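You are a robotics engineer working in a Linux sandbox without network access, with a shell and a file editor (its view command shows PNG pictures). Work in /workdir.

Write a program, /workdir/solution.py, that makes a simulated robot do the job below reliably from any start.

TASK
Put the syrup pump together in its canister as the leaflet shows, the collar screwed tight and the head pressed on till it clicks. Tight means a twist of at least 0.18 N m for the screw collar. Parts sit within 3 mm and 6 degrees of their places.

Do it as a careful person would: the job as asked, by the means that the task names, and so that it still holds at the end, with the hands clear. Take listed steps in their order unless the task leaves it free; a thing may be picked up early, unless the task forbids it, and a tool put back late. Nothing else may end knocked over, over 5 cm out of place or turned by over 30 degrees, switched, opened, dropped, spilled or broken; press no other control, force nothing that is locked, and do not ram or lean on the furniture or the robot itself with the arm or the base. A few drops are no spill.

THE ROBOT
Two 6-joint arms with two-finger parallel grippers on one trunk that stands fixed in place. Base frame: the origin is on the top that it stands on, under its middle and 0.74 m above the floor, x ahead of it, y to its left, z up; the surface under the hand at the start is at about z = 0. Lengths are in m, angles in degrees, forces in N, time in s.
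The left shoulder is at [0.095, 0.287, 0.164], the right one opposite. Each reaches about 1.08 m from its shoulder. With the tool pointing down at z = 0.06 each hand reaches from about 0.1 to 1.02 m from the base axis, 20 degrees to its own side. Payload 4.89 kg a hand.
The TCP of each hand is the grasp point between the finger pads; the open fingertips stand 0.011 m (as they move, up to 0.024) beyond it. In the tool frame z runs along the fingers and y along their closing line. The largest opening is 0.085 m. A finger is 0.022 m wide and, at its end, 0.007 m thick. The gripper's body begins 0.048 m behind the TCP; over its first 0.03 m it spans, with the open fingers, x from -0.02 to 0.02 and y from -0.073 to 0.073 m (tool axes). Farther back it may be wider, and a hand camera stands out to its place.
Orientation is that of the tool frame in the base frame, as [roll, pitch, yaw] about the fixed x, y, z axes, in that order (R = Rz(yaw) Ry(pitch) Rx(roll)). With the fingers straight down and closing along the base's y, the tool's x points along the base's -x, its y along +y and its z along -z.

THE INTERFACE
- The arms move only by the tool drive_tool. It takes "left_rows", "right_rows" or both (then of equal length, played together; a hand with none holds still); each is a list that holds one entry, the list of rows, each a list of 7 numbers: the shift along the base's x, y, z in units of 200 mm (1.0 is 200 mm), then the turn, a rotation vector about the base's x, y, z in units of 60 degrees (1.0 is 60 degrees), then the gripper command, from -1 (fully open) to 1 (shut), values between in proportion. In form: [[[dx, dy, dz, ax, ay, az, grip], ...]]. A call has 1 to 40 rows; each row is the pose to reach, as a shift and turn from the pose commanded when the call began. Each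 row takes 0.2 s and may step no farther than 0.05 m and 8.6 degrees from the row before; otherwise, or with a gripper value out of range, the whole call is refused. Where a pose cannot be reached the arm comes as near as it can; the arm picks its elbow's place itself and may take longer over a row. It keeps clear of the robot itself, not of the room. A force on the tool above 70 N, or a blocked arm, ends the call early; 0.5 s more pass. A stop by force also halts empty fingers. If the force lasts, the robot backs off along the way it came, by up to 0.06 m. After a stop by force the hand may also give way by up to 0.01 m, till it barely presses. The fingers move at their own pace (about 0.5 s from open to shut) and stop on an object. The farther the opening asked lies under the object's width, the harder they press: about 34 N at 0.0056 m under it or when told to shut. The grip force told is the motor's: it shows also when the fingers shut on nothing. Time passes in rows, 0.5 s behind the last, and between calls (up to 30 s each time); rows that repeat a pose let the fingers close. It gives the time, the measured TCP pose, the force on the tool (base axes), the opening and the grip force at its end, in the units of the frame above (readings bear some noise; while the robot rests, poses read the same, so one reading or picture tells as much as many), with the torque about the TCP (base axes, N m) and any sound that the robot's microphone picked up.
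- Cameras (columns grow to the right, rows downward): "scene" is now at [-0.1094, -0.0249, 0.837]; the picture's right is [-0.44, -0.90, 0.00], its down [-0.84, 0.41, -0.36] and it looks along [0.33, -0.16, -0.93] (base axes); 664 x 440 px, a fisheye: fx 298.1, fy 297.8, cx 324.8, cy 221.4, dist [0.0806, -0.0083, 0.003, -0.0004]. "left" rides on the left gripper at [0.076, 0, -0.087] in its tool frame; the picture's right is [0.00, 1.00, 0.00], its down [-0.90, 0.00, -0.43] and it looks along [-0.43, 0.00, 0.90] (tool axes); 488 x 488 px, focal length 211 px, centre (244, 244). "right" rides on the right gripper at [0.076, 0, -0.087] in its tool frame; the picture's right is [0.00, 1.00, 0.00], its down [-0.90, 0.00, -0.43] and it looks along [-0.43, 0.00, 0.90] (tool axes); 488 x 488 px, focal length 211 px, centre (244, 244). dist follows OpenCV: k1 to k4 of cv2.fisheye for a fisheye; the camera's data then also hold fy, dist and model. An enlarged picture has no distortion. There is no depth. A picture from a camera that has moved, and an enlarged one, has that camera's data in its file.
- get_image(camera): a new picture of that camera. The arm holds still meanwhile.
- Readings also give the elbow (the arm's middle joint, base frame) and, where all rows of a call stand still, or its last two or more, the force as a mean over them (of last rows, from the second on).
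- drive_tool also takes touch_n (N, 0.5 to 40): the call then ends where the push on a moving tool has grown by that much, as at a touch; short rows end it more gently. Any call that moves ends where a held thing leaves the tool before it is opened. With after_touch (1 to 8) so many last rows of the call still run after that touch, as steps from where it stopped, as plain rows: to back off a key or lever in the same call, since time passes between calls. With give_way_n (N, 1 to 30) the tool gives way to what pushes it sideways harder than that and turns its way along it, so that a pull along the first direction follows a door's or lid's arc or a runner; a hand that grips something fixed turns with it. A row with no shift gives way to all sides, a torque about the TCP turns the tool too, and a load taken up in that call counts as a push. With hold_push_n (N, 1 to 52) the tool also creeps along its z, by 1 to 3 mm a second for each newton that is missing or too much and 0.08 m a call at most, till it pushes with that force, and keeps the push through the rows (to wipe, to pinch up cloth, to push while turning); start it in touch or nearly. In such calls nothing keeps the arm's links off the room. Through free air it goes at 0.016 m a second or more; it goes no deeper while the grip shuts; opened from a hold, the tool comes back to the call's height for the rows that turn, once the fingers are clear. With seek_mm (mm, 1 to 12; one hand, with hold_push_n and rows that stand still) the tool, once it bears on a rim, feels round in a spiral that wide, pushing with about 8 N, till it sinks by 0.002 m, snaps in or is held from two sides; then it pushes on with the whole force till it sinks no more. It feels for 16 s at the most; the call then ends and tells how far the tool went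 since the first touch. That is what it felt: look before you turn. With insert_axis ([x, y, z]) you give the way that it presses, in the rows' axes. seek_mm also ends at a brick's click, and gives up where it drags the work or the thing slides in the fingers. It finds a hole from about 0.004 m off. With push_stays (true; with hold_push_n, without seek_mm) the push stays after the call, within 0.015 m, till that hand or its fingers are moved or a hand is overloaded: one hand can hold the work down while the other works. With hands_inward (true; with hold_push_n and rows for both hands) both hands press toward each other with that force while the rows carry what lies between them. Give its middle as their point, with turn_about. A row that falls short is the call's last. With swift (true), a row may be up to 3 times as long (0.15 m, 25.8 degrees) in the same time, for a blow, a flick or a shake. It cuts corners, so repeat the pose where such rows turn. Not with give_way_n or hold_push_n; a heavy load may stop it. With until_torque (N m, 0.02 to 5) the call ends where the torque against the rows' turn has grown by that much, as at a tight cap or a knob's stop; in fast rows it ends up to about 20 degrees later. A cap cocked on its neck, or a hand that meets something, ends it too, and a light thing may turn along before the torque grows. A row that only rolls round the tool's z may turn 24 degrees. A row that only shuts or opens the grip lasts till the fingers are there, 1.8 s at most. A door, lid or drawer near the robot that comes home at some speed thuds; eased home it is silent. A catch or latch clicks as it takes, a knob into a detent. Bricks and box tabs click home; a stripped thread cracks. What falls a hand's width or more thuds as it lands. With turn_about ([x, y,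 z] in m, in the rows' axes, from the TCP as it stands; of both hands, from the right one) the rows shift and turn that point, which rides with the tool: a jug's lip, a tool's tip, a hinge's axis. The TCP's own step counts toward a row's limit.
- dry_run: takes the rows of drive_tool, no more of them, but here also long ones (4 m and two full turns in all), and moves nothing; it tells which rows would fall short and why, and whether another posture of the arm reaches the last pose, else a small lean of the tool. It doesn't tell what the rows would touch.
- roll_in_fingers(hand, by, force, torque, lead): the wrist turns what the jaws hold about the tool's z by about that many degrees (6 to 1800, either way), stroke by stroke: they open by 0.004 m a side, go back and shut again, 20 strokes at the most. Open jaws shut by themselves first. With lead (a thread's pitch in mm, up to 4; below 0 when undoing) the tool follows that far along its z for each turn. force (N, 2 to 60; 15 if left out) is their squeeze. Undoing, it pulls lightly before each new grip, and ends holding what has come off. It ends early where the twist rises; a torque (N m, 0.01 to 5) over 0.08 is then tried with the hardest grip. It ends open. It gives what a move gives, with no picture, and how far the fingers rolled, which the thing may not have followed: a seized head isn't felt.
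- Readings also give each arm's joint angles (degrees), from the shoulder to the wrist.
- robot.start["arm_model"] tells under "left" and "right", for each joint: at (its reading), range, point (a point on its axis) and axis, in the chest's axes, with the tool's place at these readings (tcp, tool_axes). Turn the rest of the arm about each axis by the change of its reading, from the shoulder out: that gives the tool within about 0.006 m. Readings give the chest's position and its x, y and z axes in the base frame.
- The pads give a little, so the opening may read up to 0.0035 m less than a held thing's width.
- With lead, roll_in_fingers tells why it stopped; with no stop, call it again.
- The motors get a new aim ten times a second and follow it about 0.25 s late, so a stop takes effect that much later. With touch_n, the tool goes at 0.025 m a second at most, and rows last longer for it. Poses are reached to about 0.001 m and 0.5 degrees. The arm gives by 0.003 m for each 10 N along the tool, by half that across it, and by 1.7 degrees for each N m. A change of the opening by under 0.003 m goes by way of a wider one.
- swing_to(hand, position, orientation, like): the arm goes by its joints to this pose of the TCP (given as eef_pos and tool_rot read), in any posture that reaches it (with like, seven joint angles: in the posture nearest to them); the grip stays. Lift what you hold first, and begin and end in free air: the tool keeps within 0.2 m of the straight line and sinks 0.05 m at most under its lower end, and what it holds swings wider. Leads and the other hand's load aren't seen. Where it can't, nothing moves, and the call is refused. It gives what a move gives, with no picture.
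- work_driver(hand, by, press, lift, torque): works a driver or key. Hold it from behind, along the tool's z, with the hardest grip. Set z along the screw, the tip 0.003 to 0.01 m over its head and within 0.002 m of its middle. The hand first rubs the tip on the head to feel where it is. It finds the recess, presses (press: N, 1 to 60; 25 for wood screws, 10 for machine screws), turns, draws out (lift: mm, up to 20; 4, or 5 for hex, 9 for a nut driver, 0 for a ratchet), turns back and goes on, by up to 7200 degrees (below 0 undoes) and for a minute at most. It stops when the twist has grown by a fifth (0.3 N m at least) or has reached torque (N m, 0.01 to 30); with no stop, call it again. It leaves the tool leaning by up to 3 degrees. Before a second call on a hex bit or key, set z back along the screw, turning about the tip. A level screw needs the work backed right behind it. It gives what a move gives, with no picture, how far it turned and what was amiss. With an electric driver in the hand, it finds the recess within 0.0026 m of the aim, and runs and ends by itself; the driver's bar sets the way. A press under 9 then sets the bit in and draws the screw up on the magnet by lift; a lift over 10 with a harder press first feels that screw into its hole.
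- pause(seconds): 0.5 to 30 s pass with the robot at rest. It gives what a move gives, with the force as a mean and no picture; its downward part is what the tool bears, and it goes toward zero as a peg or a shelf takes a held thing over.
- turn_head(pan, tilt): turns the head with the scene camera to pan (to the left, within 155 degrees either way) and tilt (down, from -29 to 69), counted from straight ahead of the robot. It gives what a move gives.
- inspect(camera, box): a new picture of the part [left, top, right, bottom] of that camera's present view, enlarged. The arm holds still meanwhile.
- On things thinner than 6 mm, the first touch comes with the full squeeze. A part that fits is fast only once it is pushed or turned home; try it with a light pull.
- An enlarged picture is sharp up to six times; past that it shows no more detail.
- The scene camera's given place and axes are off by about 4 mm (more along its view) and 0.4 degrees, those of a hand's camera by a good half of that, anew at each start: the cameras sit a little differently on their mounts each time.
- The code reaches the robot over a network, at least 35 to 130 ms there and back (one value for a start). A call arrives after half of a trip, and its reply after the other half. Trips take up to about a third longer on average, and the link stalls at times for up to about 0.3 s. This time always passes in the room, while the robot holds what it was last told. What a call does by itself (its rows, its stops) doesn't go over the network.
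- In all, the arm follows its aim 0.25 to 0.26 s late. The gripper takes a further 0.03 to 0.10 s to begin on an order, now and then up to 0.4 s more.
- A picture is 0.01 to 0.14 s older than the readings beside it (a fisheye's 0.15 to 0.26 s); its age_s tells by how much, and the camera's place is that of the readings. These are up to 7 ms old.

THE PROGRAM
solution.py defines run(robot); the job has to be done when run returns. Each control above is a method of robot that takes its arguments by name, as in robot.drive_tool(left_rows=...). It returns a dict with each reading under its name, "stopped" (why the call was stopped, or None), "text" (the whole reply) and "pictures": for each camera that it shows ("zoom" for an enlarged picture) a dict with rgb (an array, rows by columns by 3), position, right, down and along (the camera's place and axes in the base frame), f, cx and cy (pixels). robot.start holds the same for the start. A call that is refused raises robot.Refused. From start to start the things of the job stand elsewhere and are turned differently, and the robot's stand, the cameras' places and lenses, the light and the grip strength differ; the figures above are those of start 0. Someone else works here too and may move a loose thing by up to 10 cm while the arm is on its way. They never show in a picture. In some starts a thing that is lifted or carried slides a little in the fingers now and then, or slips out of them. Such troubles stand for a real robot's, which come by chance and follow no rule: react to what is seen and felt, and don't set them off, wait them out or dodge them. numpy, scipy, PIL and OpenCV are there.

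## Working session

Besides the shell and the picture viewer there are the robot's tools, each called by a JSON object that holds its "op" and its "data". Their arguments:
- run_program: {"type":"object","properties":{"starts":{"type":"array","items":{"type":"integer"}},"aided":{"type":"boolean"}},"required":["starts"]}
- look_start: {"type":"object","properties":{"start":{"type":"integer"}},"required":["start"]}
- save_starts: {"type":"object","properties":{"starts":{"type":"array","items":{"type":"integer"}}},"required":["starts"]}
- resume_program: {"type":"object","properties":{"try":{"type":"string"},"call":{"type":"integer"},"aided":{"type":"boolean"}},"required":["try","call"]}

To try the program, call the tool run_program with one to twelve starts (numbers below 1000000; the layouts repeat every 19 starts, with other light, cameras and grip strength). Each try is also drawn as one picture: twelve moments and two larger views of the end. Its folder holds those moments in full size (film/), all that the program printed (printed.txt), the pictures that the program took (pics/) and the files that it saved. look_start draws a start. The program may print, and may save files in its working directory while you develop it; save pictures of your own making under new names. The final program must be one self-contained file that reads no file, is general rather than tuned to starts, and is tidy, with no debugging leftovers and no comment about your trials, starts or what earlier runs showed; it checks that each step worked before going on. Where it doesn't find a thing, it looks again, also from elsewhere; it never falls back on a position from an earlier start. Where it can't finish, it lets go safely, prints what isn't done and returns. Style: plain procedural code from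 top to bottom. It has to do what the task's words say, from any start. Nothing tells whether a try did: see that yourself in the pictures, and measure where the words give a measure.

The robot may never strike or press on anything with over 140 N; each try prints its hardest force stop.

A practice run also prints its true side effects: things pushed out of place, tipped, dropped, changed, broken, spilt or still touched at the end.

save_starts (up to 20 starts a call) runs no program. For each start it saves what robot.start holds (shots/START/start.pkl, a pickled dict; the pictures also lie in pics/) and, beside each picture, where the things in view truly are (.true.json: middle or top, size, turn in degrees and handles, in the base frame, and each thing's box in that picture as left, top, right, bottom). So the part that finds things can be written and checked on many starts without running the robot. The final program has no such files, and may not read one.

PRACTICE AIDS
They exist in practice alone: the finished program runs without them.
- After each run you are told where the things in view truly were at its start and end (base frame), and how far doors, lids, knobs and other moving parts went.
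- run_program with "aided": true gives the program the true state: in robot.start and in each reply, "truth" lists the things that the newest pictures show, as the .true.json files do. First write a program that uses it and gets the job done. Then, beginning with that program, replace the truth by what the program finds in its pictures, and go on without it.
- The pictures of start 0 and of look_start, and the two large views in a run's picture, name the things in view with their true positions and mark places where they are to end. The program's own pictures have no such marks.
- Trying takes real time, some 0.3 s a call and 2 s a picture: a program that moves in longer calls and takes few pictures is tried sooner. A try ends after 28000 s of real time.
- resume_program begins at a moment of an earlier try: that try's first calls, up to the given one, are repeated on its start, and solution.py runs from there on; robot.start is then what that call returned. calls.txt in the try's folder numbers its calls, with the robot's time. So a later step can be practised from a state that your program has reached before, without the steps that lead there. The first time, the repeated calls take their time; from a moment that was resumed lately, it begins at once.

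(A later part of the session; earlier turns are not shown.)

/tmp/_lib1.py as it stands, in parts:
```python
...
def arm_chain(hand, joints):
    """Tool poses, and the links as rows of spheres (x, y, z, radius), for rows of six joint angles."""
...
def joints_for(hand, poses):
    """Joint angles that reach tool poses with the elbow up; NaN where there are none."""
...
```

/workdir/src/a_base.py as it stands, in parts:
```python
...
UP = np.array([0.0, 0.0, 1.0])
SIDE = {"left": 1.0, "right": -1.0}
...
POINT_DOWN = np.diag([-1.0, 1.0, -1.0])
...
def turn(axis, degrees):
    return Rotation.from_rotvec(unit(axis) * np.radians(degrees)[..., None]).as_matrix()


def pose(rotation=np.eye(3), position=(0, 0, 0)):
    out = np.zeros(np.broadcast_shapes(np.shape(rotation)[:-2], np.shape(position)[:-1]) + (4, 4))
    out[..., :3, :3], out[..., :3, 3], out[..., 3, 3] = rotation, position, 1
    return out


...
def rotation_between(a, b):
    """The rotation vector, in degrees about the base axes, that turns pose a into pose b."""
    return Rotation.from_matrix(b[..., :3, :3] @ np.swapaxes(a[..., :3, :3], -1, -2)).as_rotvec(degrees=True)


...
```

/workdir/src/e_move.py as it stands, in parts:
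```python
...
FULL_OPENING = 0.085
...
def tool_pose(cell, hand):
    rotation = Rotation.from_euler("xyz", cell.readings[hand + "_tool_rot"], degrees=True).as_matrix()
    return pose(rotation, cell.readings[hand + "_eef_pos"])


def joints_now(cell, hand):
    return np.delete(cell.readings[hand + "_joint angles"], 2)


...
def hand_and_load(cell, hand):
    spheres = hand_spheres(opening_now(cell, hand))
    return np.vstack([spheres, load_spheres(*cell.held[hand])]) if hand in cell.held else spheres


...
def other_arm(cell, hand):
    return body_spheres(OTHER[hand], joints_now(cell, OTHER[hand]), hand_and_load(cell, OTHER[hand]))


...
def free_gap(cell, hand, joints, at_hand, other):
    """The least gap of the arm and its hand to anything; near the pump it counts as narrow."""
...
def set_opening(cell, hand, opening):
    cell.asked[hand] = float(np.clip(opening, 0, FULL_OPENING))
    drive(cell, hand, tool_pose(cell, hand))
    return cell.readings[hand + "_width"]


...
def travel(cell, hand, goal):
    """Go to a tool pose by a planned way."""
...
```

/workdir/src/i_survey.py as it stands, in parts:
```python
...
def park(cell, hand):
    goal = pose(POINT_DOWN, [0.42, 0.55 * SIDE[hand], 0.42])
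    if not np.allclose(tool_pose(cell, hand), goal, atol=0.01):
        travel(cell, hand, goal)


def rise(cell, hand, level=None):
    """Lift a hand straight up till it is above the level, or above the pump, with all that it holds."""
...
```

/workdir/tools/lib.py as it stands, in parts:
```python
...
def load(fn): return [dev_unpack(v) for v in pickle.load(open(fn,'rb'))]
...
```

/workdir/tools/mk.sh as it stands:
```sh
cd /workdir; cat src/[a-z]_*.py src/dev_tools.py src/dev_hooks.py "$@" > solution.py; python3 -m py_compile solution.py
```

```bash
cd /workdir; cut -c1-200 runs/015_start10/log.txt; grep -m2 -B12 TROUBLE runs/015_start0/log.txt | cut -c1-200 | head -30; tail -1 runs/015_start0/log.txt
```

```text
   2     4 survey
  32    23     find_between ['survey'] leaflet 0.45 at [ 560.  -148.8   -1.9] tilt 0.0 err [   4.     1.2 -134.9] ttilt 0
  32    23     find_between ['survey'] canister 0.39 at [278.  -46.   71.9] tilt 0.0 err [-1.   1.  -0.1] ttilt 0 dyaw -12.0
  32    23 calibrate right
  44    54     mount [-0.4  1.1 -0.4] at [278.6 -47.3  70.4] tilt 0.0 err [-0.4 -0.3 -1.6] ttilt 0 dyaw -12.0 [70.3 70.6 72.  71.7 70. ]
  44    54 calibrate left
  56    83     mount [-0.5 -1.4  2.3] at [278.9 -46.5  70.3] tilt 0.0 err [-0.1  0.5 -1.7] ttilt 0 dyaw -12.0 [70.9 72.4 73.  71.7 73.1]
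  56    83 survey
  85   104     find_at ['survey'] leaflet 0.59 at [ 562.4 -150.1   -1.4] tilt 0.0 err [   6.4   -0.1 -134.4] ttilt 0
  85   104     find_at ['survey'] canister 0.60 at [279.  -46.2  69.1] tilt 0.0 err [-0.   0.8 -2.9] ttilt 0 dyaw -12.0
  85   104     find_between ['survey'] tube board 0.67 at [247.9 219.4  39. ] tilt 0.0 err [-0.1  1.4 -3. ] ttilt 0
  85   104     find_between ['survey'] pin board 0.71 at [ 303.4 -377.2   13.1] tilt 0.0 err [-1.6  0.8 -3.9] ttilt 0
  85   104     find_between ['survey'] head 0.81 at [ 201.6 -187.    12.6] tilt 179.0 err [-0.4  1.  -2.4] ttilt 180 dyaw -179.1
  85   104     find_between ['survey'] plunger 0.60 at [345.  335.4  44.3] tilt 0.1 err [-0.   1.4 -1.7] ttilt 0
  85   104     find_between ['survey'] ring 0.50 at [394.1 -39.7   4.8] tilt 2.4 err [ 0.1  1.3 -2.2] ttilt 0
  85   104     find_between ['survey'] barrel 0.63 at [ 357.7 -178.    12.9] tilt 85.9 err [-0.3  1.  -2.1] ttilt 85
  85   104     find_between ['survey'] collar 0.57 at [ 211.4 -422.4   21.4] tilt 0.7 err [-1.6  0.6 -3.6] ttilt 0
  85   104     find_between ['survey'] spring 0.42 at [146.6 129.2  26.8] tilt 0.1 err [-0.4  1.2 -2.2] ttilt 0
  85   104     find_between ['survey'] ball 0.45 at [220. 152.  26.] tilt 0.0 err [ 1. -1. -1.] ttilt 0
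  85   104 build_in barrel
  85   104 pick_up barrel
  85   104     plan right -75 2.5
  89   140     find_at ['locate'] barrel 0.76 at [ 357.6 -179.1   14.8] tilt 85.3 err [-0.4 -0.1 -0.2] ttilt 85
  89   140     find_between ['locate'] barrel 0.76 at [ 357.6 -179.1   14.8] tilt 85.3 err [-0.4 -0.1 -0.2] ttilt 85
  90   140     plan right -75 2.5
  93   145     find_at ['take_hold'] barrel 0.58 at [ 357.1 -179.6   13.8] tilt 85.2 err [-0.9 -0.6 -1.2] ttilt 85
 101   155     shut 0.0288 42.6 [-0.2, 0.0, -0.3]
 103   159 put_in
 108   170     fit ['check_canister', 'lower_in'] canister 0.67 at [278.3 -46.6  70.3] tilt 0.0 err [-0.7  0.4 -1.7] ttilt 0 dyaw -12.0 moved [-0.6 -0.1 -0.2]
 110   170     fit ['lower_in', 'put_in'] canister 0.71 at [278.4 -46.5  70.2] tilt 0.3 err [-0.6  0.5 -1.8] ttilt 0 dyaw -12.0 moved [ 0.2  0.4 -0.3]
 112   170     fit ['measure_load', 'lower_in'] barrel 0.66 at [278.6 -47.8 236.4] tilt 0.2 err [-0.4  0.2 -1.6] ttilt 0 moved [-0.3 -0.1 -1.1]
 112   170     fit ['measure_load', 'lower_in'] barrel 0.67 at [278.5 -47.9 236.4] tilt 0.1 err [-0.5  0.1 -1.6] ttilt 0 moved [ 0. -0. -0.]
 112   170     fit ['measure_load', 'lower_in'] barrel 0.66 at [278.5 -47.9 236.4] tilt 0.1 err [-0.5  0.1 -1.6] ttilt 0 moved [-0. -0. -0.]
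 123   193     lowered True [277.5 -46.4  58.5] [0.5, -0.1, 0.4]
 126   198 look_at_pump right barrel
 132   209     fit ['check_canister', 'look_at_pump'] canister 0.68 at [278.6 -47.3  70.4] tilt 0.0 err [-0.4 -0.3 -1.6] ttilt 0 dyaw -12.0 moved [ 0.3 -0.7 -0.1]
 132   209     home_in barrel 0.26 at [278.5 -47.5  91.8] tilt 0.5 err [-0.5 -0.5 -1.2] ttilt 0
 132   209     home_in barrel 0.27 at [278.2 -46.4  91.9] tilt 0.9 err [-0.8  0.6 -1.1] ttilt 0
 132   209 build_in ball
 132   209 pick_up ball
 132   209     plan left 0 0.0
 138   227     find_between ['find_at'] ball 0.48 at [218.  152.5  26. ] tilt 0.0 err [-1.  -0.5 -1. ] ttilt 0
 138   227     find_at ['locate'] ball 0.48 at [218.  152.5  26. ] tilt 0.0 err [-1.  -0.5 -1. ] ttilt 0
 138   227     find_between ['locate'] ball 0.48 at [218.  152.5  26. ] tilt 0.0 err [-1.  -0.5 -1. ] ttilt 0
 139   227     fit ['check_canister', 'pick_up'] canister 0.70 at [278.6 -45.3  70. ] tilt 0.0 err [-0.4  1.7 -2. ] ttilt 0 dyaw -12.0 moved [-0.   2.  -0.5]
 139   227     plan left 0 0.0
 142   232     find_between ['find_at'] ball 0.43 at [218.  152.5  26. ] tilt 0.0 err [-1.  -0.5 -1. ] ttilt 0
 142   232     find_at ['take_hold'] ball 0.43 at [218.  152.5  26. ] tilt 0.0 err [-1.  -0.5 -1. ] ttilt 0
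 151   243     shut 0.0141 43.0 [-0.2, 0.6, 0.0]
 153   247 put_in
 157   256     fit ['check_canister', 'lower_in'] canister 0.67 at [278.4 -46.7  70. ] tilt 0.0 err [-0.6  0.3 -2. ] ttilt 0 dyaw -12.0 moved [-0.2 -1.4 -0.5]
 159   256     fit ['lower_in', 'put_in'] barrel 0.54 at [278.1 -46.4  91.8] tilt 0.4 err [-0.9  0.6 -1.2] ttilt 0 moved [-0.5  0.6 -0.2]
 167   267     lowered True [278.8 -47.1 154.9] [0.2, -0.4, -0.2]
 169   270 look_at_pump left ball
 170   274 in_barrel left ball
 172   276     fit ['check_canister', 'in_barrel'] canister 0.89 at [279.1 -46.6  69.9] tilt 0.0 err [ 0.1  0.4 -2.1] ttilt 0 dyaw -12.0 moved [ 0.7  0.1 -0.6]
 173   276 build_in spring
 173   276 pick_up spring
 173   276     plan left 0 0.0
 177   284     find_at ['locate'] spring 0.53 at [145.8 130.   26.3] tilt 0.1 err [-0.2  1.  -2.7] ttilt 0
 177   284     find_between ['locate'] spring 0.53 at [145.8 130.   26.3] tilt 0.1 err [-0.2  1.  -2.7] ttilt 0
 178   284     plan left 0 0.0
 181   291     find_at ['take_hold'] spring 0.52 at [147.8 129.7  21. ] tilt 0.0 err [ 1.8  0.7 -8. ] ttilt 0
 190   301     shut 0.0207 42.9 [-0.5, 0.3, 0.9]
 192   306 put_in
 196   313     fit ['check_canister', 'lower_in'] canister 0.69 at [278.6 -46.6  70.2] tilt 0.0 err [-0.4  0.4 -1.8] ttilt 0 dyaw -12.0 moved [-0.5 -0.  -0.3]
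 198   313     fit ['lower_in', 'put_in'] barrel 0.58 at [278.4 -46.2  92. ] tilt 0.4 err [-0.6  0.8 -1. ] ttilt 0 moved [-0.4  0.8 -0. ]
 200   313     fit ['measure_load', 'lower_in'] spring 0.47 at [279.9 -44.8 207.5] tilt 0.4 err [-0.1  0.2 -2.5] ttilt 1 moved [0.1 0.6 0.1]
 200   313     fit ['measure_load', 'lower_in'] spring 0.53 at [279.3 -42.6 209.3] tilt 3.5 err [-0.7  2.4 -0.7] ttilt 1 moved [-0. -0. -0.]
 200   313     fit ['measure_load', 'lower_in'] spring 0.52 at [279.3 -43.1 209.5] tilt 4.5 err [-0.7  1.9 -0.5] ttilt 1 moved [-0.1  0.2 -0. ]
 210   328     lowered True [279.3 -46.6 134.4] [-0.8, 0.7, -0.9]
 212   332 look_at_pump left spring
 213   335 in_barrel left spring
 215   337     fit ['check_canister', 'in_barrel'] canister 0.89 at [278.9 -46.4  70.1] tilt 0.0 err [-0.1  0.6 -1.9] ttilt 0 dyaw -12.0 moved [ 0.4  0.2 -0.4]
 216   337 build_in plunger
 216   337 pick_up plunger
 216   337     plan left 0 0.0
 220   346     find_at ['locate'] plunger 0.53 at [344.6 335.5  45.4] tilt 0.1 err [-0.4  1.5 -0.6] ttilt 0
 220   346     find_between ['locate'] plunger 0.53 at [344.7 335.5  45.5] tilt 0.1 err [-0.3  1.5 -0.5] ttilt 0
 221   346     fit ['check_canister', 'pick_up'] canister 0.70 at [279.5 -43.9  70. ] tilt 0.0 err [ 0.5  3.1 -2. ] ttilt 0 dyaw -12.0 moved [ 0.6  2.4 -0.5]
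 221   346     plan left 0 0.0
 224   355     find_at ['take_hold'] plunger 0.59 at [345.  336.5  41. ] tilt 0.1 err [-0.   2.5 -5. ] ttilt 0
 233   366     shut 0.0118 42.1 [-0.8, -0.4, -0.6]
 235   370 put_in
 239   378     fit ['check_canister', 'lower_in'] canister 0.71 at [278.5 -46.5  69.9] tilt 0.0 err [-0.5  0.5 -2.1] ttilt 0 dyaw -12.0 moved [-1.  -2.6 -0.6]
 241   378     fit ['lower_in', 'put_in'] barrel 0.56 at [278.4 -46.   91.8] tilt 0.5 err [-0.6  1.  -1.2] ttilt 0 moved [-0.4  0.9 -0.2]
 243   378     fit ['measure_load', 'lower_in'] plunger 0.54 at [277.  -41.7 224.3] tilt 0.3 err [-0.   0.3 -0.7] ttilt 0 moved [-1.1  1.2 -0.3]
 243   378     fit ['measure_load', 'lower_in'] plunger 0.61 at [276.7 -41.  223.9] tilt 1.1 err [-0.3  1.  -1.1] ttilt 0 moved [ 0. -0.  0.]
 243   378     fit ['measure_load', 'lower_in'] plunger 0.61 at [276.7 -41.  223.9] tilt 1.1 err [-0.3  1.  -1.1] ttilt 0 moved [ 0. -0.  0.]
 248   390   ! ['lower_in'] ["stopped in row 7 (left hand): the force on the tool changed by as much as was asked; the commanded pose now lies on the row's line, as far along as th"]
 248   390     lowered True [278.8 -46.7 133.2] [-0.1, 0.3, -0.2]
 250   393 look_at_pump left plunger
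 257   408     fit ['check_canister', 'look_at_pump'] canister 0.67 at [278.9 -46.2  70.5] tilt 0.0 err [-0.1  0.8 -1.5] ttilt 0 dyaw -12.0 moved [ 0.4  0.3 -0. ]
 257   408     home_in plunger 0.66 at [279.5 -46.2 170.8] tilt 0.1 err [-0.5  0.8 -1.2] ttilt 0
 257   408     home_in plunger 0.31 at [279.6 -46.5 179.6] tilt 1.2 err [-0.4  0.5  7.6] ttilt 0
 257   408 build_in collar
 257   408 pick_up collar
 257   408     plan right 30 1.0
 263   425     find_at ['locate'] collar 0.54 at [ 212.5 -422.8   23.6] tilt 0.1 err [-0.5  0.2 -1.4] ttilt 0
 263   425     find_between ['locate'] collar 0.54 at [ 212.5 -422.8   23.6] tilt 0.1 err [-0.5  0.2 -1.4] ttilt 0
 264   425     plan right -30 1.0
 268   436     find_at ['take_hold'] collar 0.49 at [ 212.3 -422.7   22.7] tilt 0.4 err [-0.7  0.3 -2.3] ttilt 0
 272   444     shut 0.0533 42.0 [-1.0, 0.2, 4.8]
 274   449 put_in
 279   461     fit ['check_canister', 'lower_in'] canister 0.63 at [278.3 -47.2  70.3] tilt 0.0 err [-0.7 -0.2 -1.7] ttilt 0 dyaw -12.0 moved [-0.6 -0.9 -0.2]
 281   461     fit ['lower_in', 'put_in'] plunger 0.61 at [278.6 -47.3 170.5] tilt 0.2 err [-1.4 -0.3 -1.5] ttilt 0 moved [ 0.2  0.  -0.5]
 283   461     fit ['measure_load', 'lower_in'] collar 0.70 at [278.9 -46.8 253.2] tilt 0.6 err [-1.1 -0.8 -1.8] ttilt 0 moved [-1.1 -0.2 -0.5]
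 283   461     fit ['measure_load', 'lower_in'] collar 0.71 at [278.9 -46.8 253.2] tilt 0.9 err [-1.1 -0.8 -1.8] ttilt 0 moved [ 0. -0. -0.]
 283   461     fit ['measure_load', 'lower_in'] collar 0.71 at [278.9 -46.8 253.2] tilt 0.9 err [-1.1 -0.8 -1.8] ttilt 0 moved [-0.  0. -0.]
 289   478   ! ['lower_in'] ["stopped in row 17 (right hand): the force on the tool changed by as much as was asked; the commanded pose now lies on the row's line, as far along as "]
 289   478     lowered True [278.2 -47.6 135.1] [-0.1, 0.0, 0.0]
 293   484 tighten_collar right
 297   493     fit ['check_canister', 'over_pump'] canister 0.77 at [278.4 -47.8  70.3] tilt 0.0 err [-0.6 -0.8 -1.7] ttilt 0 dyaw -12.0 moved [ 0.1 -0.7 -0.2]
 305   570   ! ['tighten_collar'] ['fingers rolled: 778.0', 'strokes: 8']
 306   584   ! ['tighten_collar'] ['fingers rolled: 63.0', 'strokes: 3', 'stopped: the twist at the wrist rose to the torque asked for']
 307   586 look_at_pump right collar
 312   594     fit ['check_canister', 'look_at_pump'] canister 0.70 at [277.9 -47.8  70.7] tilt 0.0 err [-0.1  0.2 -1.3] ttilt 0 dyaw -6.0 moved [-0.5  0.   0.2]
 312   594     home_in collar 0.57 at [277.6 -47.9 144.9] tilt 0.3 err [-0.4  0.1 -1.1] ttilt 0
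 312   594     home_in collar 0.57 at [277.6 -47.9 144.9] tilt 0.3 err [-0.4  0.1 -1.1] ttilt 0
 312   594 build_in ring
 312   594 pick_up ring
 312   594     plan left 0 0.0
 318   611     find_at ['locate'] ring 0.83 at [394.2 -39.7   6.1] tilt 1.1 err [ 0.2  1.3 -0.9] ttilt 0
 318   611     find_between ['locate'] ring 0.83 at [394.2 -39.7   6.1] tilt 1.0 err [ 0.2  1.3 -0.9] ttilt 0
 319   611     plan left 0 0.0
 322   620     find_at ['take_hold'] ring 0.37 at [394.5 -40.3   4.5] tilt 0.7 err [ 0.5  0.7 -2.5] ttilt 0
 331   630     shut 0.0242 43.4 [-0.3, 0.0, 0.8]
 333   636 put_in
 337   641     fit ['check_canister', 'lower_in'] canister 0.71 at [277.7 -47.   70. ] tilt 0.0 err [-0.3  1.  -2. ] ttilt 0 dyaw -6.0 moved [-0.1  0.8 -0.5]
 339   641     fit ['lower_in', 'put_in'] plunger 0.59 at [277.4 -47.  170.6] tilt 0.1 err [-0.6  2.  -1.4] ttilt 0 moved [-0.4  0.1 -0.4]
 341   641     fit ['measure_load', 'lower_in'] ring 0.80 at [277.4 -46.  246.7] tilt 0.3 err [-0.6  1.  -1.3] ttilt 1 moved [0.1 0.6 0. ]
 341   641     fit ['measure_load', 'lower_in'] ring 0.82 at [277.4 -46.1 246.7] tilt 1.0 err [-0.6  0.9 -1.3] ttilt 1 moved [ 0.  -0.1 -0. ]
 341   641     fit ['measure_load', 'lower_in'] ring 0.82 at [277.4 -46.1 246.7] tilt 1.0 err [-0.6  0.9 -1.3] ttilt 1 moved [-0. -0.  0.]
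 347   656   ! ['lower_in'] ["stopped in row 15 (left hand): the force on the tool changed by as much as was asked; the commanded pose now lies on the row's line, as far along as t"]
 347   656     lowered True [277.9 -47.3 161.3] [-0.8, 1.0, 0.5]
 350   661 look_at_pump left ring
 357   676     fit ['check_canister', 'look_at_pump'] canister 0.67 at [278.7 -47.1  70.4] tilt 0.0 err [ 0.7  0.9 -1.6] ttilt 0 dyaw -6.0 moved [ 0.9 -0.2 -0.1]
 357   676     home_in ring 0.83 at [278.7 -47.4 168.1] tilt 0.6 err [-0.3  1.6 -0.9] ttilt 0
 357   676     home_in ring 0.84 at [278.7 -47.4 168. ] tilt 0.5 err [-0.3  1.6 -1. ] ttilt 0
 357   676 build_in head
 362   693     fit ['check_canister', 'find_label'] canister 0.70 at [277.9 -47.7  70.4] tilt 0.0 err [-0.1  0.3 -1.6] ttilt 0 dyaw -6.0 moved [-0.7 -0.6 -0.1]
 362   693     label at [277.9 -47.7  70.5] tilt 0.0 err [-0.1  0.3 -1.5] ttilt 0 dyaw 0.0
 362   693 pick_up head
 362   693     plan right -165 7.5
 366   702     find_at ['locate'] head 0.72 at [ 201.6 -188.1   13.2] tilt 179.8 err [-0.4 -0.1 -1.8] ttilt 180 dyaw -179.7
 366   702     find_between ['locate'] head 0.72 at [ 201.6 -188.1   13.2] tilt 179.8 err [-0.4 -0.1 -1.8] ttilt 180 dyaw -179.7
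 367   702     fit ['check_canister', 'pick_up'] canister 0.63 at [278.  -49.5  70.5] tilt 0.0 err [-0.  -1.5 -1.5] ttilt 0 dyaw -0.0 moved [ 0.  -1.8  0. ]
 367   702     plan right -165 7.5
 371   712     find_at ['take_hold'] head 0.78 at [ 201.4 -188.7   13. ] tilt 179.6 err [-0.6 -0.7 -2. ] ttilt 180 dyaw -179.7
 376   720     shut 0.0214 42.6 [0.0, 0.7, 5.1]
 378   725 put_in
 378   725 hand_over right
 382   734     fit ['measure_load', 'hand_over'] head 0.60 at [382.8 -11.3 338.2] tilt 121.0 err [-0.2  0.7 -1.8] ttilt 122 dyaw 148.9 moved [-0.7 -0.5 -0.1]
 382   734     fit ['measure_load', 'hand_over'] head 0.66 at [382.7 -11.7 338.4] tilt 122.1 err [-0.3  0.3 -1.6] ttilt 122 dyaw 150.1 moved [0. 0. 0.]
 382   734     fit ['measure_load', 'hand_over'] head 0.66 at [382.7 -11.7 338.4] tilt 122.1 err [-0.3  0.3 -1.6] ttilt 122 dyaw 150.1 moved [-0.  0.  0.]
 386   743     find_at ['take_hold'] head 0.59 at [384.6 -10.3 337.1] tilt 119.5 err [ 1.6  1.7 -2.9] ttilt 122 dyaw 149.5
 394   754     shut 0.0356 42.1 [3.2, 0.2, 0.2]
 403   775     fit ['check_canister', 'lower_in'] canister 0.67 at [277.8 -47.4  70.2] tilt 0.0 err [-0.2  0.6 -1.8] ttilt 0 dyaw 0.0 moved [-0.2  2.1 -0.3]
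 405   775     fit ['lower_in', 'put_in'] plunger 0.57 at [277.5 -48.4 171.1] tilt 0.3 err [-0.5  0.6 -0.9] ttilt 0 moved [-0.2 -0.9  0.1]
 407   775     fit ['measure_load', 'lower_in'] head 0.48 at [306.2 -44.2 251.8] tilt 0.7 err [-0.8 -1.2 -0.2] ttilt 2 dyaw -1.9 moved [-0.7  0.8 -1.9]
 407   775     fit ['measure_load', 'lower_in'] head 0.56 at [306.5 -43.4 251.2] tilt 1.7 err [-0.5 -0.4 -0.8] ttilt 2 dyaw -1.0 moved [-0.  0. -0.]
 407   775     fit ['measure_load', 'lower_in'] head 0.57 at [306.2 -43.9 251.4] tilt 1.4 err [-0.8 -0.9 -0.6] ttilt 2 dyaw -2.0 moved [-0.  0. -0.]
 411   784   ! ['lower_in'] ["stopped in row 9 (left hand): the force on the tool changed by as much as was asked; the commanded pose now lies on the row's line, as far along as th"]
 411   784     lowered True [278.1 -48.7 204.5] [-0.1, -0.1, 0.4]
 412   784     press [0.2776, -0.0494, 0.2429] [-0.8, 0.3, 1.5]
 413   785     press [0.2767, -0.0497, 0.2421] [-0.4, -1.3, 3.9]
 414   786     press [0.2768, -0.0497, 0.2412] [0.8, 0.5, 3.5]
 415   787     press [0.2771, -0.0497, 0.2409] [0.9, 0.5, 6.5]
 416   788     press [0.2775, -0.0492, 0.24] [0.2, 0.5, 9.0]
 417   788     press [0.277, -0.0497, 0.2396] [0.7, -0.1, 11.2]
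 418   789     press [0.2763, -0.0493, 0.2375] [0.6, 0.2, 8.7]
 419   790   ! ['press'] ['heard: snap']
 419   790     press [0.2772, -0.0499, 0.236] [0.4, 0.8, 8.3]
 422   795 look_at_pump left head
 429   809     fit ['check_canister', 'look_at_pump'] canister 0.68 at [278.1 -47.1  70.7] tilt 0.0 err [ 0.1  0.9 -1.3] ttilt 0 dyaw 0.0 moved [0.3 0.3 0.2]
 429   809     home_in head 0.64 at [306.9 -44.4 211.5] tilt 0.8 err [-0.1  0.6 -0.5] ttilt 0 dyaw 0.5
 429   809     home_in head 0.64 at [306.9 -44.3 211.5] tilt 0.6 err [-0.1  0.7 -0.5] ttilt 0 dyaw 0.5
 429   809 clear_hands
 430   815 END real 776 cpu 95 MB 642
 190   297     fit ['check_canister', 'lower_in'] canister 0.68 at [372.2  49.8  70.2] tilt 0.0 err [ 0.2 -0.2 -1.8] ttilt 0 dyaw -105.0 moved [ 0.8  0.  -0.3]
 192   297     fit ['lower_in', 'put_in'] barrel 0.46 at [372.7  50.5  91.8] tilt 0.4 err [-0.3  0.5 -1.2] ttilt 0 moved [ 0.2  0.9 -0.2]
 203   310     lowered True [370.3  50.  154.6] [-0.2, 0.4, -0.5]
 205   313 look_at_pump left ball
 206   317 in_barrel left ball
 208   319     fit ['check_canister', 'in_barrel'] canister 0.90 at [371.7  49.4  70.2] tilt 0.0 err [-0.3 -0.6 -1.8] ttilt 0 dyaw -105.0 moved [-0.4 -0.3 -0.3]
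 209   319 build_in spring
 209   319 pick_up spring
 209   319     plan right 0 0.0
 215   338     find_at ['locate'] spring 0.53 at [131.6 204.2  20.2] tilt 0.2 err [ 0.6 -0.8 -0.8] ttilt 0
 215   338     find_between ['locate'] spring 0.51 at [131.6 204.2  20.2] tilt 0.1 err [ 0.6 -0.8 -0.8] ttilt 0
 216   338     plan right 0 0.0
 219   343   TROUBLE drive_tool was refused: row 1 steps farther than a row can; nothing moved ['pick_up', 'take_hold', 'travel', 'drive', 'call']
--
 252   372     find_at ['survey'] head 0.71 at [ 222.4 -104.3   13.5] tilt 0.3 err [-0.6 -0.3 -1.5] ttilt 0 dyaw -0.3
 252   372     find_at ['survey'] plunger 0.50 at [461.4 158.3   8.8] tilt 94.8 err [-0.6 -0.7 -0.2] ttilt 95
 252   372     find_at ['survey'] ring 0.54 at [431.1 -69.6   5.6] tilt 1.5 err [ 0.1  0.4 -1.4] ttilt 0
 252   372     find_at ['survey'] collar 0.53 at [ 246.7 -198.    23.6] tilt 1.2 err [-0.3 -0.  -1.4] ttilt 0
 252   372     find_at ['survey'] spring 0.37 at [131.4 204.6  19. ] tilt 0.2 err [ 0.4 -0.4 -2. ] ttilt 0
 252   372 build_in spring
 252   372 pick_up spring
 252   372     plan right 0 0.0
 256   385     find_at ['locate'] spring 0.57 at [131.5 204.4  19.6] tilt 0.3 err [ 0.5 -0.6 -1.4] ttilt 0
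 256   385     find_between ['locate'] spring 0.55 at [131.6 204.4  19.6] tilt 0.1 err [ 0.6 -0.6 -1.4] ttilt 0
 257   385     plan right 0 0.0
 261   393     find_at ['take_hold'] spring 0.49 at [131.4 205.9  17.3] tilt 0.5 err [ 0.4  0.9 -3.7] ttilt 0
 269   399   TROUBLE drive_tool was refused: row 1 steps farther than a row can; nothing moved ['pick_up', 'take_hold', 'settle', 'drive', 'call']
 472   631 END real 555 cpu 103 MB 685
```

View /workdir/runs/015_start10/film.png

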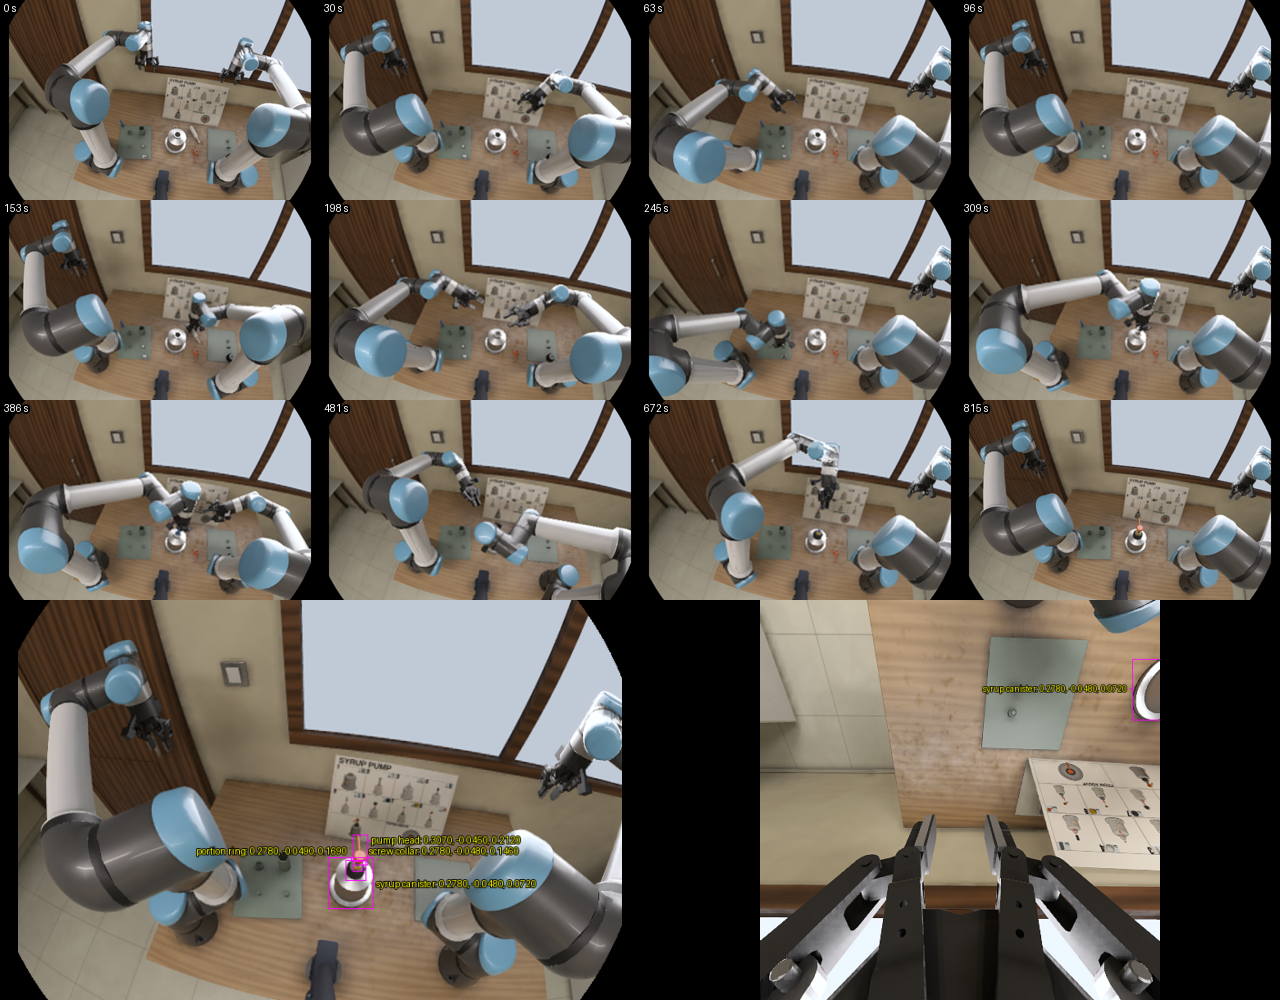

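```bash
cd /workdir; grep -E '!|TROUBLE' runs/015_start0/log.txt | cut -c1-220; sed -n '215,221p;259,270p' runs/015_start0/calls.txt; cat > /tmp/r.py <<'E'

def run(robot):
    print(robot.start["text"])
E
bash tools/mk.sh /tmp/r.py; python3 - <<'E'
import pickle,numpy as np
np.set_printoptions(precision=3,suppress=True)
for v in pickle.load(open('/workdir/runs/015_start0/views.pkl','rb')):
    if 'take_hold' in v['tag'] and v['n']>215: print(v['n'],v['tools']['right'][:3,3],v['tools']['right'][:3,0])
E
```

```text
 122   180   ! ['lower_in'] ["stopped in row 33 (left hand): the force on the tool changed by as much as was asked; the commanded pose now lies on the row's line, as far along as t"]
 141   209   ! ['lower_in'] ["stopped in row 33 (left hand): the force on the tool changed by as much as was asked; the commanded pose now lies on the row's line, as far along as t"]
 219   343   TROUBLE drive_tool was refused: row 1 steps farther than a row can; nothing moved ['pick_up', 'take_hold', 'travel', 'drive', 'call']
 269   399   TROUBLE drive_tool was refused: row 1 steps farther than a row can; nothing moved ['pick_up', 'take_hold', 'settle', 'drive', 'call']
 319   455   TROUBLE drive_tool was refused: row 1 steps farther than a row can; nothing moved ['pick_up', 'take_hold', 'settle', 'drive', 'call']
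 369   511   TROUBLE drive_tool was refused: row 1 steps farther than a row can; nothing moved ['pick_up', 'take_hold', 'settle', 'drive', 'call']
 419   566   TROUBLE drive_tool was refused: row 1 steps farther than a row can; nothing moved ['pick_up', 'take_hold', 'settle', 'drive', 'call']
 469   622   TROUBLE drive_tool was refused: row 1 steps farther than a row can; nothing moved ['pick_up', 'take_hold', 'settle', 'drive', 'call']
215 337.6 s inspect
216 338.5 s inspect
217 341.4 s drive_tool
218 343.1 s drive_tool
219 344.7 s pause
220 347.1 s drive_tool
221 350.6 s drive_tool
259 393.4 s drive_tool
260 393.4 s inspect
261 394.3 s drive_tool
262 395.1 s drive_tool
263 395.8 s drive_tool
264 396.6 s drive_tool
265 397.3 s drive_tool
266 398.1 s drive_tool
267 399.0 s drive_tool
268 400.6 s pause
269 402.2 s drive_tool
270 405.9 s drive_tool
261 [0.148 0.179 0.133] [ 0.158 -0.973 -0.17 ]
311 [0.147 0.18  0.133] [ 0.093 -0.98  -0.175]
361 [0.147 0.179 0.132] [ 0.053 -0.982 -0.181]
411 [0.148 0.18  0.133] [ 0.017 -0.984 -0.177]
461 [0.147 0.18  0.131] [ 0.05  -0.983 -0.179]
```

{"op": "resume_program", "data": {"try": "015_start0", "call": 218}}

```text
start 0: the program ran to its end; ended at 343 s after 0 calls; force stops 0; side effects: none; picture: runs/016_start0/film.png
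truly, at the start (base frame, m): syrup canister middle [0.372, 0.05, 0.072], turned -165.0 degrees; pump barrel middle [0.374, 0.18, 0.015], turned 80.0 degrees; steel spring middle [0.131, 0.205, 0.021], turned 9.0 degrees; pump plunger middle [0.462, 0.159, 0.009], turned -178.0 degrees; portion ring middle [0.431, -0.07, 0.007], turned 164.0 degrees; screw collar middle [0.247, -0.198, 0.025], turned 158.0 degrees; pump head middle [0.223, -0.104, 0.015], turned -99.0 degrees; leaflet middle [0.592, 0.103, 0.133], turned -91.0 degrees; parts board middle [0.308, -0.259, 0.017], turned -102.0 degrees; parts board middle [0.358, 0.32, 0.042], turned -90.0 degrees
truly, at the end (base frame, m): syrup canister middle [0.372, 0.05, 0.072], turned -165.0 degrees; pump barrel middle [0.373, 0.05, 0.093], turned 52.0 degrees; steel spring middle [0.131, 0.205, 0.021], turned 9.0 degrees; pump plunger middle [0.462, 0.159, 0.009], turned -178.0 degrees; portion ring middle [0.431, -0.07, 0.007], turned 164.0 degrees; screw collar middle [0.247, -0.198, 0.025], turned 158.0 degrees; pump head middle [0.223, -0.104, 0.015], turned -99.0 degrees; parts board middle [0.358, 0.32, 0.042], turned -90.0 degrees; leaflet middle [0.592, 0.103, 0.133], turned -91.0 degrees
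time: 343.1
left_eef_pos: [0.4177, 0.552, 0.4213]
left_tool_rot: [-179.8, -0.2, 179.7]
left_force: [0.1, -0.9, 0.5]
left_ft_torque: [0.0, 0.02, -0.03]
left_width: 0.03
left_gripper_force: 0.0
left_joint angles: [-40.8, -16.8, 0.0, 93.1, 76.0, 90.0, -41.1]
left_elbow: [-0.0292, 0.3366, 0.5692]
right_eef_pos: [0.1771, 0.1549, 0.189]
right_tool_rot: [-162.2, 3.7, 100.1]
right_force: [0.5, 0.2, 0.2]
right_ft_torque: [-0.01, 0.02, -0.03]
right_width: 0.0317
right_gripper_force: 0.1
right_joint angles: [60.5, 20.1, 0.0, 87.6, 93.4, 78.7, 139.5]
right_elbow: [0.1265, -0.2897, 0.5635]
right hand out of reach, approached as far as the arm can: row 5 (row 5: the arm would meet the other arm; short by 0.002 m and 4.0 degrees)
right joints allow a turn about the tool's z of: [30.0, -310.0]
chest position: [0.0, 0.0001, 0.1641]
chest axes: [[1.0, 0.0, 0.0], [0.0, 1.0, 0.0], [0.0, 0.0, 1.0]]
head pan, tilt: [-26.2, 68.8]
```

```bash
cd /workdir; cat > /tmp/r.py <<'E'

def run(robot):
    cell = SimpleNamespace(robot=robot, readings=dict(robot.start), places={}, built=["canister"], far=0.9, held={}, asked=dict.fromkeys(SIDE, FULL_OPENING))
    for h in SIDE: rise(cell, h, .38)
    for h in SIDE: park(cell, h); set_opening(cell, h, .04)
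    rng = np.random.default_rng(0); out = []
    for stage in range(4):
        if stage == 2: travel(cell, "left", pose(POINT_DOWN, [.3, 0, .28]))
        if stage == 3: travel(cell, "left", pose(turn([1, 0, 0], -65) @ POINT_DOWN, [.3, 0, .28]))
        n = 0; q0 = joints_now(cell, "right"); at = hand_and_load(cell, "right"); other = other_arm(cell, "right")
        while n < (150 if stage < 2 else 80):
            p = rng.uniform([.05, -.6, .03], [.35, .0, .35]) if stage == 0 else rng.uniform([.05, -.1, .03], [.5, .5, .4]) if stage == 1 else rng.uniform([.2, -.1, .22], [.45, .1, .4])
            q = joints_for("right", pose(turn(UP, rng.uniform(0, 360)) @ turn([0, 1, 0], rng.uniform(0, 50 if stage < 2 else 80)) @ turn(UP, rng.uniform(0, 360)) @ POINT_DOWN, p))[0]
            if np.isnan(q).any() or free_gap(cell, "right", q, at, other) > 0.0: continue
            Q = np.linspace(q0, q, 41); g = np.array([free_gap(cell, "right", a, at, other) for a in Q]); k = max(np.argmax(g < .09), 1); k2 = np.argmax(g <= 0)
            Q = np.vstack([np.linspace(q0, Q[k], 11)[1:], np.linspace(Q[k], Q[k2], 31)[1:]]); P = arm_chain("right", Q)[0]; s = tool_pose(cell, "right")
            rows = np.column_stack([(P[:, :3, 3] - s[:3, 3]) / .2, rotation_between(s, P) / 60, np.full(40, 1 - 2 * .04 / .085)])
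            try: r = robot.dry_run(right_rows=[rows.tolist()])
            except robot.Refused as e: r = {"text": "REFUSED " + str(e)}
            out.append((stage, Q, joints_now(cell, "left"), r)); n += 1
    pickle.dump(out, open("dry.pkl", "wb"))
E
bash tools/mk.sh /tmp/r.py
```

```text
(no output)
```

{"op": "run_program", "data": {"starts": [0], "aided": true}}

```text
start 0: the program ran to its end; ended at 67 s after 468 calls; force stops 0; side effects: none; picture: runs/017_start0/film.png
truly, at the start (base frame, m): syrup canister middle [0.372, 0.05, 0.072], turned -165.0 degrees; pump barrel middle [0.374, 0.18, 0.015], turned 80.0 degrees; steel spring middle [0.131, 0.205, 0.021], turned 9.0 degrees; pump plunger middle [0.462, 0.159, 0.009], turned -178.0 degrees; portion ring middle [0.431, -0.07, 0.007], turned 164.0 degrees; screw collar middle [0.247, -0.198, 0.025], turned 158.0 degrees; pump head middle [0.223, -0.104, 0.015], turned -99.0 degrees; leaflet middle [0.592, 0.103, 0.133], turned -91.0 degrees; parts board middle [0.308, -0.259, 0.017], turned -102.0 degrees; parts board middle [0.358, 0.32, 0.042], turned -90.0 degrees
truly, at the end (base frame, m): syrup canister middle [0.372, 0.05, 0.072], turned -165.0 degrees; pump barrel middle [0.374, 0.18, 0.015], turned 80.0 degrees; steel spring middle [0.131, 0.205, 0.021], turned 9.0 degrees; pump plunger middle [0.462, 0.159, 0.009], turned -178.0 degrees; portion ring middle [0.431, -0.07, 0.007], turned 164.0 degrees; screw collar middle [0.247, -0.198, 0.025], turned 158.0 degrees; pump head middle [0.223, -0.104, 0.015], turned -99.0 degrees; leaflet middle [0.592, 0.103, 0.133], turned -91.0 degrees; parts board middle [0.308, -0.259, 0.017], turned -102.0 degrees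; parts board middle [0.358, 0.32, 0.042], turned -90.0 degrees
```

```bash
cd /workdir; python3 - <<'E'
import pickle
o=pickle.load(open('runs/017_start0/dry.pkl','rb'))
for k in (0,1,2,3,160,161,330): print({a:str(b)[:520] for a,b in o[k][3].items()})
E
sed -n '22,48p' runs/015_start0/log.txt | cut -c1-200
```

```text
{'stopped': 'None', 'text': 'every row is in reach', 'every row is in reach': '', 'truth': "[{'name': 'syrup canister', 'centre': [0.372, 0.05, 0.072], 'size': [0.138, 0.138, 0.143], 'yaw': -165.0, 'tilt': 0, 'foot_top_z': [0.0, 0.143]}, {'name': 'pump barrel', 'centre': [0.374, 0.18, 0.015], 'size': [0.039, 0.041, 0.13], 'yaw': 80.0, 'tilt': 85, 'foot_top_z': [-0.015, 0.046]}, {'name': 'steel spring', 'centre': [0.131, 0.205, 0.021], 'size': [0.021, 0.02, 0.042], 'yaw': 9.0, 'tilt': 0, 'foot_top_z': [0.0, 0.042]}, {'name': 'pump plunger', 'centre': [0.462, 0.159, 0.009], 'size': [0.022, 0.022, 0.076], 'y", 'pictures': '{}'}
{'stopped': 'None', 'text': 'every row is in reach', 'every row is in reach': '', 'truth': "[{'name': 'syrup canister', 'centre': [0.372, 0.05, 0.072], 'size': [0.138, 0.138, 0.143], 'yaw': -165.0, 'tilt': 0, 'foot_top_z': [0.0, 0.143]}, {'name': 'pump barrel', 'centre': [0.374, 0.18, 0.015], 'size': [0.039, 0.041, 0.13], 'yaw': 80.0, 'tilt': 85, 'foot_top_z': [-0.015, 0.046]}, {'name': 'steel spring', 'centre': [0.131, 0.205, 0.021], 'size': [0.021, 0.02, 0.042], 'yaw': 9.0, 'tilt': 0, 'foot_top_z': [0.0, 0.042]}, {'name': 'pump plunger', 'centre': [0.462, 0.159, 0.009], 'size': [0.022, 0.022, 0.076], 'y", 'pictures': '{}'}
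{'stopped': 'None', 'text': 'every row is in reach', 'every row is in reach': '', 'truth': "[{'name': 'syrup canister', 'centre': [0.372, 0.05, 0.072], 'size': [0.138, 0.138, 0.143], 'yaw': -165.0, 'tilt': 0, 'foot_top_z': [0.0, 0.143]}, {'name': 'pump barrel', 'centre': [0.374, 0.18, 0.015], 'size': [0.039, 0.041, 0.13], 'yaw': 80.0, 'tilt': 85, 'foot_top_z': [-0.015, 0.046]}, {'name': 'steel spring', 'centre': [0.131, 0.205, 0.021], 'size': [0.021, 0.02, 0.042], 'yaw': 9.0, 'tilt': 0, 'foot_top_z': [0.0, 0.042]}, {'name': 'pump plunger', 'centre': [0.462, 0.159, 0.009], 'size': [0.022, 0.022, 0.076], 'y", 'pictures': '{}'}
{'stopped': 'None', 'text': "right hand would fall short: row 40 (row 40: the arm would meet the robot's body; short by 0.013 m and 2.0 degrees; no clear posture reaches the last pose from here; it does with the tool turned by [-9.0, 11.0, 4.0] degrees about the base axes)", 'right hand would fall short': "row 40 (row 40: the arm would meet the robot's body; short by 0.013 m and 2.0 degrees; no clear posture reaches the last pose from here; it does with the tool turned by [-9.0, 11.0, 4.0] degrees about the base axes)", 'truth': "[{'name': 'syrup canister', 'centre': [0.372, 0.05, 0.072], 'size': [0.138, 0.138, 0.143], 'yaw': -165.0, 'tilt': 0, 'foot_top_z': [0.0, 0.143]}, {'name': 'pump barrel', 'centre': [0.374, 0.18, 0.015], 'size': [0.039, 0.041, 0.13], 'yaw': 80.0, 'tilt': 85, 'foot_top_z': [-0.015, 0.046]}, {'name': 'steel spring', 'centre': [0.131, 0.205, 0.021], 'size': [0.021, 0.02, 0.042], 'yaw': 9.0, 'tilt': 0, 'foot_top_z': [0.0, 0.042]}, {'name': 'pump plunger', 'centre': [0.462, 0.159, 0.009], 'size': [0.022, 0.022, 0.076], 'y", 'pictures': '{}'}
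{'stopped': 'None', 'text': 'right hand would fall short: row 38, 39, 40 (row 38: joint 6 at its end (1 is at the shoulder); short by 0.008 m and 59.0 degrees; no clear posture reaches the last pose from here)', 'right hand would fall short': 'row 38, 39, 40 (row 38: joint 6 at its end (1 is at the shoulder); short by 0.008 m and 59.0 degrees; no clear posture reaches the last pose from here)', 'truth': "[{'name': 'syrup canister', 'centre': [0.372, 0.05, 0.072], 'size': [0.138, 0.138, 0.143], 'yaw': -165.0, 'tilt': 0, 'foot_top_z': [0.0, 0.143]}, {'name': 'pump barrel', 'centre': [0.374, 0.18, 0.015], 'size': [0.039, 0.041, 0.13], 'yaw': 80.0, 'tilt': 85, 'foot_top_z': [-0.015, 0.046]}, {'name': 'steel spring', 'centre': [0.131, 0.205, 0.021], 'size': [0.021, 0.02, 0.042], 'yaw': 9.0, 'tilt': 0, 'foot_top_z': [0.0, 0.042]}, {'name': 'pump plunger', 'centre': [0.462, 0.159, 0.009], 'size': [0.022, 0.022, 0.076], 'y", 'pictures': '{}'}
{'stopped': 'None', 'text': 'every row is in reach', 'every row is in reach': '', 'truth': "[{'name': 'syrup canister', 'centre': [0.372, 0.05, 0.072], 'size': [0.138, 0.138, 0.143], 'yaw': -165.0, 'tilt': 0, 'foot_top_z': [0.0, 0.143]}, {'name': 'pump barrel', 'centre': [0.374, 0.18, 0.015], 'size': [0.039, 0.041, 0.13], 'yaw': 80.0, 'tilt': 85, 'foot_top_z': [-0.015, 0.046]}, {'name': 'steel spring', 'centre': [0.131, 0.205, 0.021], 'size': [0.021, 0.02, 0.042], 'yaw': 9.0, 'tilt': 0, 'foot_top_z': [0.0, 0.042]}, {'name': 'pump plunger', 'centre': [0.462, 0.159, 0.009], 'size': [0.022, 0.022, 0.076], 'y", 'pictures': '{}'}
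{'stopped': 'None', 'text': 'every row is in reach', 'every row is in reach': '', 'truth': "[{'name': 'syrup canister', 'centre': [0.372, 0.05, 0.072], 'size': [0.138, 0.138, 0.143], 'yaw': -165.0, 'tilt': 0, 'foot_top_z': [0.0, 0.143]}, {'name': 'pump barrel', 'centre': [0.374, 0.18, 0.015], 'size': [0.039, 0.041, 0.13], 'yaw': 80.0, 'tilt': 85, 'foot_top_z': [-0.015, 0.046]}, {'name': 'steel spring', 'centre': [0.131, 0.205, 0.021], 'size': [0.021, 0.02, 0.042], 'yaw': 9.0, 'tilt': 0, 'foot_top_z': [0.0, 0.042]}, {'name': 'pump plunger', 'centre': [0.462, 0.159, 0.009], 'size': [0.022, 0.022, 0.076], 'y", 'pictures': '{}'}
  85   100     plan left -75 2.5
  90   134     find_at ['locate'] barrel 0.62 at [373.6 179.6  14.8] tilt 85.4 err [-0.4 -0.4 -0.2] ttilt 85
  90   134     find_between ['locate'] barrel 0.62 at [373.6 179.6  14.8] tilt 85.4 err [-0.4 -0.4 -0.2] ttilt 85
  91   134     fit ['check_canister', 'pick_up'] canister 0.67 at [371.4  50.4  70.7] tilt 0.0 err [-0.6  0.4 -1.3] ttilt 0 dyaw -105.0 moved [-0.4  0.7  0.2]
  91   134     plan left -75 2.5
  94   140     find_at ['take_hold'] barrel 0.65 at [373.4 179.7  14.3] tilt 85.0 err [-0.6 -0.3 -0.7] ttilt 85
 103   150     shut 0.0287 33.7 [-0.2, -0.6, 1.3]
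 105   154 put_in
 109   164     fit ['check_canister', 'lower_in'] canister 0.68 at [372.9  49.7  70.5] tilt 0.0 err [ 0.9 -0.3 -1.5] ttilt 0 dyaw -105.0 moved [ 1.5 -0.7  0. ]
 111   164     fit ['lower_in', 'put_in'] canister 0.72 at [372.7  49.6  70.5] tilt 0.2 err [ 0.7 -0.4 -1.5] ttilt 0 dyaw -105.0 moved [-0.5 -0.3 -0. ]
 113   164     fit ['measure_load', 'lower_in'] barrel 0.73 at [372.7  51.  236. ] tilt 0.1 err [ 0.7 -1.  -1. ] ttilt 0 moved [ 0.3 -0.2 -0.2]
 113   164     fit ['measure_load', 'lower_in'] barrel 0.73 at [372.7  51.  236. ] tilt 0.2 err [ 0.7 -1.  -1. ] ttilt 0 moved [-0.  0.  0.]
 113   164     fit ['measure_load', 'lower_in'] barrel 0.73 at [372.7  51.  236. ] tilt 0.2 err [ 0.7 -1.  -1. ] ttilt 0 moved [ 0.  0. -0.]
 122   180   ! ['lower_in'] ["stopped in row 33 (left hand): the force on the tool changed by as much as was asked; the commanded pose now lies on the row's line, as far along as t"]
 122   180     lowered False [373.3  50.   90.2] [0.2, 0.0, 0.3]
 128   192     fit ['check_canister', 'lower_in'] canister 0.68 at [372.9  49.5  70.6] tilt 0.0 err [ 0.9 -0.5 -1.4] ttilt 0 dyaw -105.0 moved [-0.1 -0.2  0.1]
 130   192     fit ['lower_in', 'put_in'] canister 0.74 at [372.5  49.4  70.7] tilt 0.2 err [ 0.5 -0.6 -1.3] ttilt 0 dyaw -105.0 moved [-0.5 -0.3  0.2]
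 132   192     fit ['measure_load', 'lower_in'] barrel 0.71 at [374.2  49.8 237.4] tilt 0.2 err [ 1.2 -1.2 -0.6] ttilt 0 moved [ 0.2 -0.4  0.1]
 132   192     fit ['measure_load', 'lower_in'] barrel 0.71 at [374.2  49.8 237.4] tilt 0.2 err [ 1.2 -1.2 -0.6] ttilt 0 moved [-0.  0.  0.]
 132   192     fit ['measure_load', 'lower_in'] barrel 0.71 at [374.2  49.8 237.4] tilt 0.2 err [ 1.2 -1.2 -0.6] ttilt 0 moved [-0. -0. -0.]
 141   209   ! ['lower_in'] ["stopped in row 33 (left hand): the force on the tool changed by as much as was asked; the commanded pose now lies on the row's line, as far along as t"]
 141   209     lowered False [371.9  48.7  90.2] [0.5, 0.1, -0.2]
 147   220     fit ['check_canister', 'lower_in'] canister 0.69 at [372.9  49.3  70.7] tilt 0.0 err [ 0.9 -0.7 -1.3] ttilt 0 dyaw -105.0 moved [ 0.  -0.1  0.2]
 149   220     fit ['lower_in', 'put_in'] canister 0.78 at [372.7  49.3  70.7] tilt 0.1 err [ 0.7 -0.7 -1.3] ttilt 0 dyaw -105.0 moved [-0.3 -0.2  0.2]
 151   220     fit ['measure_load', 'lower_in'] barrel 0.71 at [372.2  49.8 238.4] tilt 0.1 err [ 1.2 -1.2 -0.6] ttilt 0 moved [-0.1  0.1  0.1]
 151   220     fit ['measure_load', 'lower_in'] barrel 0.71 at [372.2  49.8 238.4] tilt 0.1 err [ 1.2 -1.2 -0.6] ttilt 0 moved [-0.  0. -0.]
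 151   220     fit ['measure_load', 'lower_in'] barrel 0.71 at [372.2  49.7 238.4] tilt 0.1 err [ 1.2 -1.3 -0.6] ttilt 0 moved [-0. -0.  0.]
```

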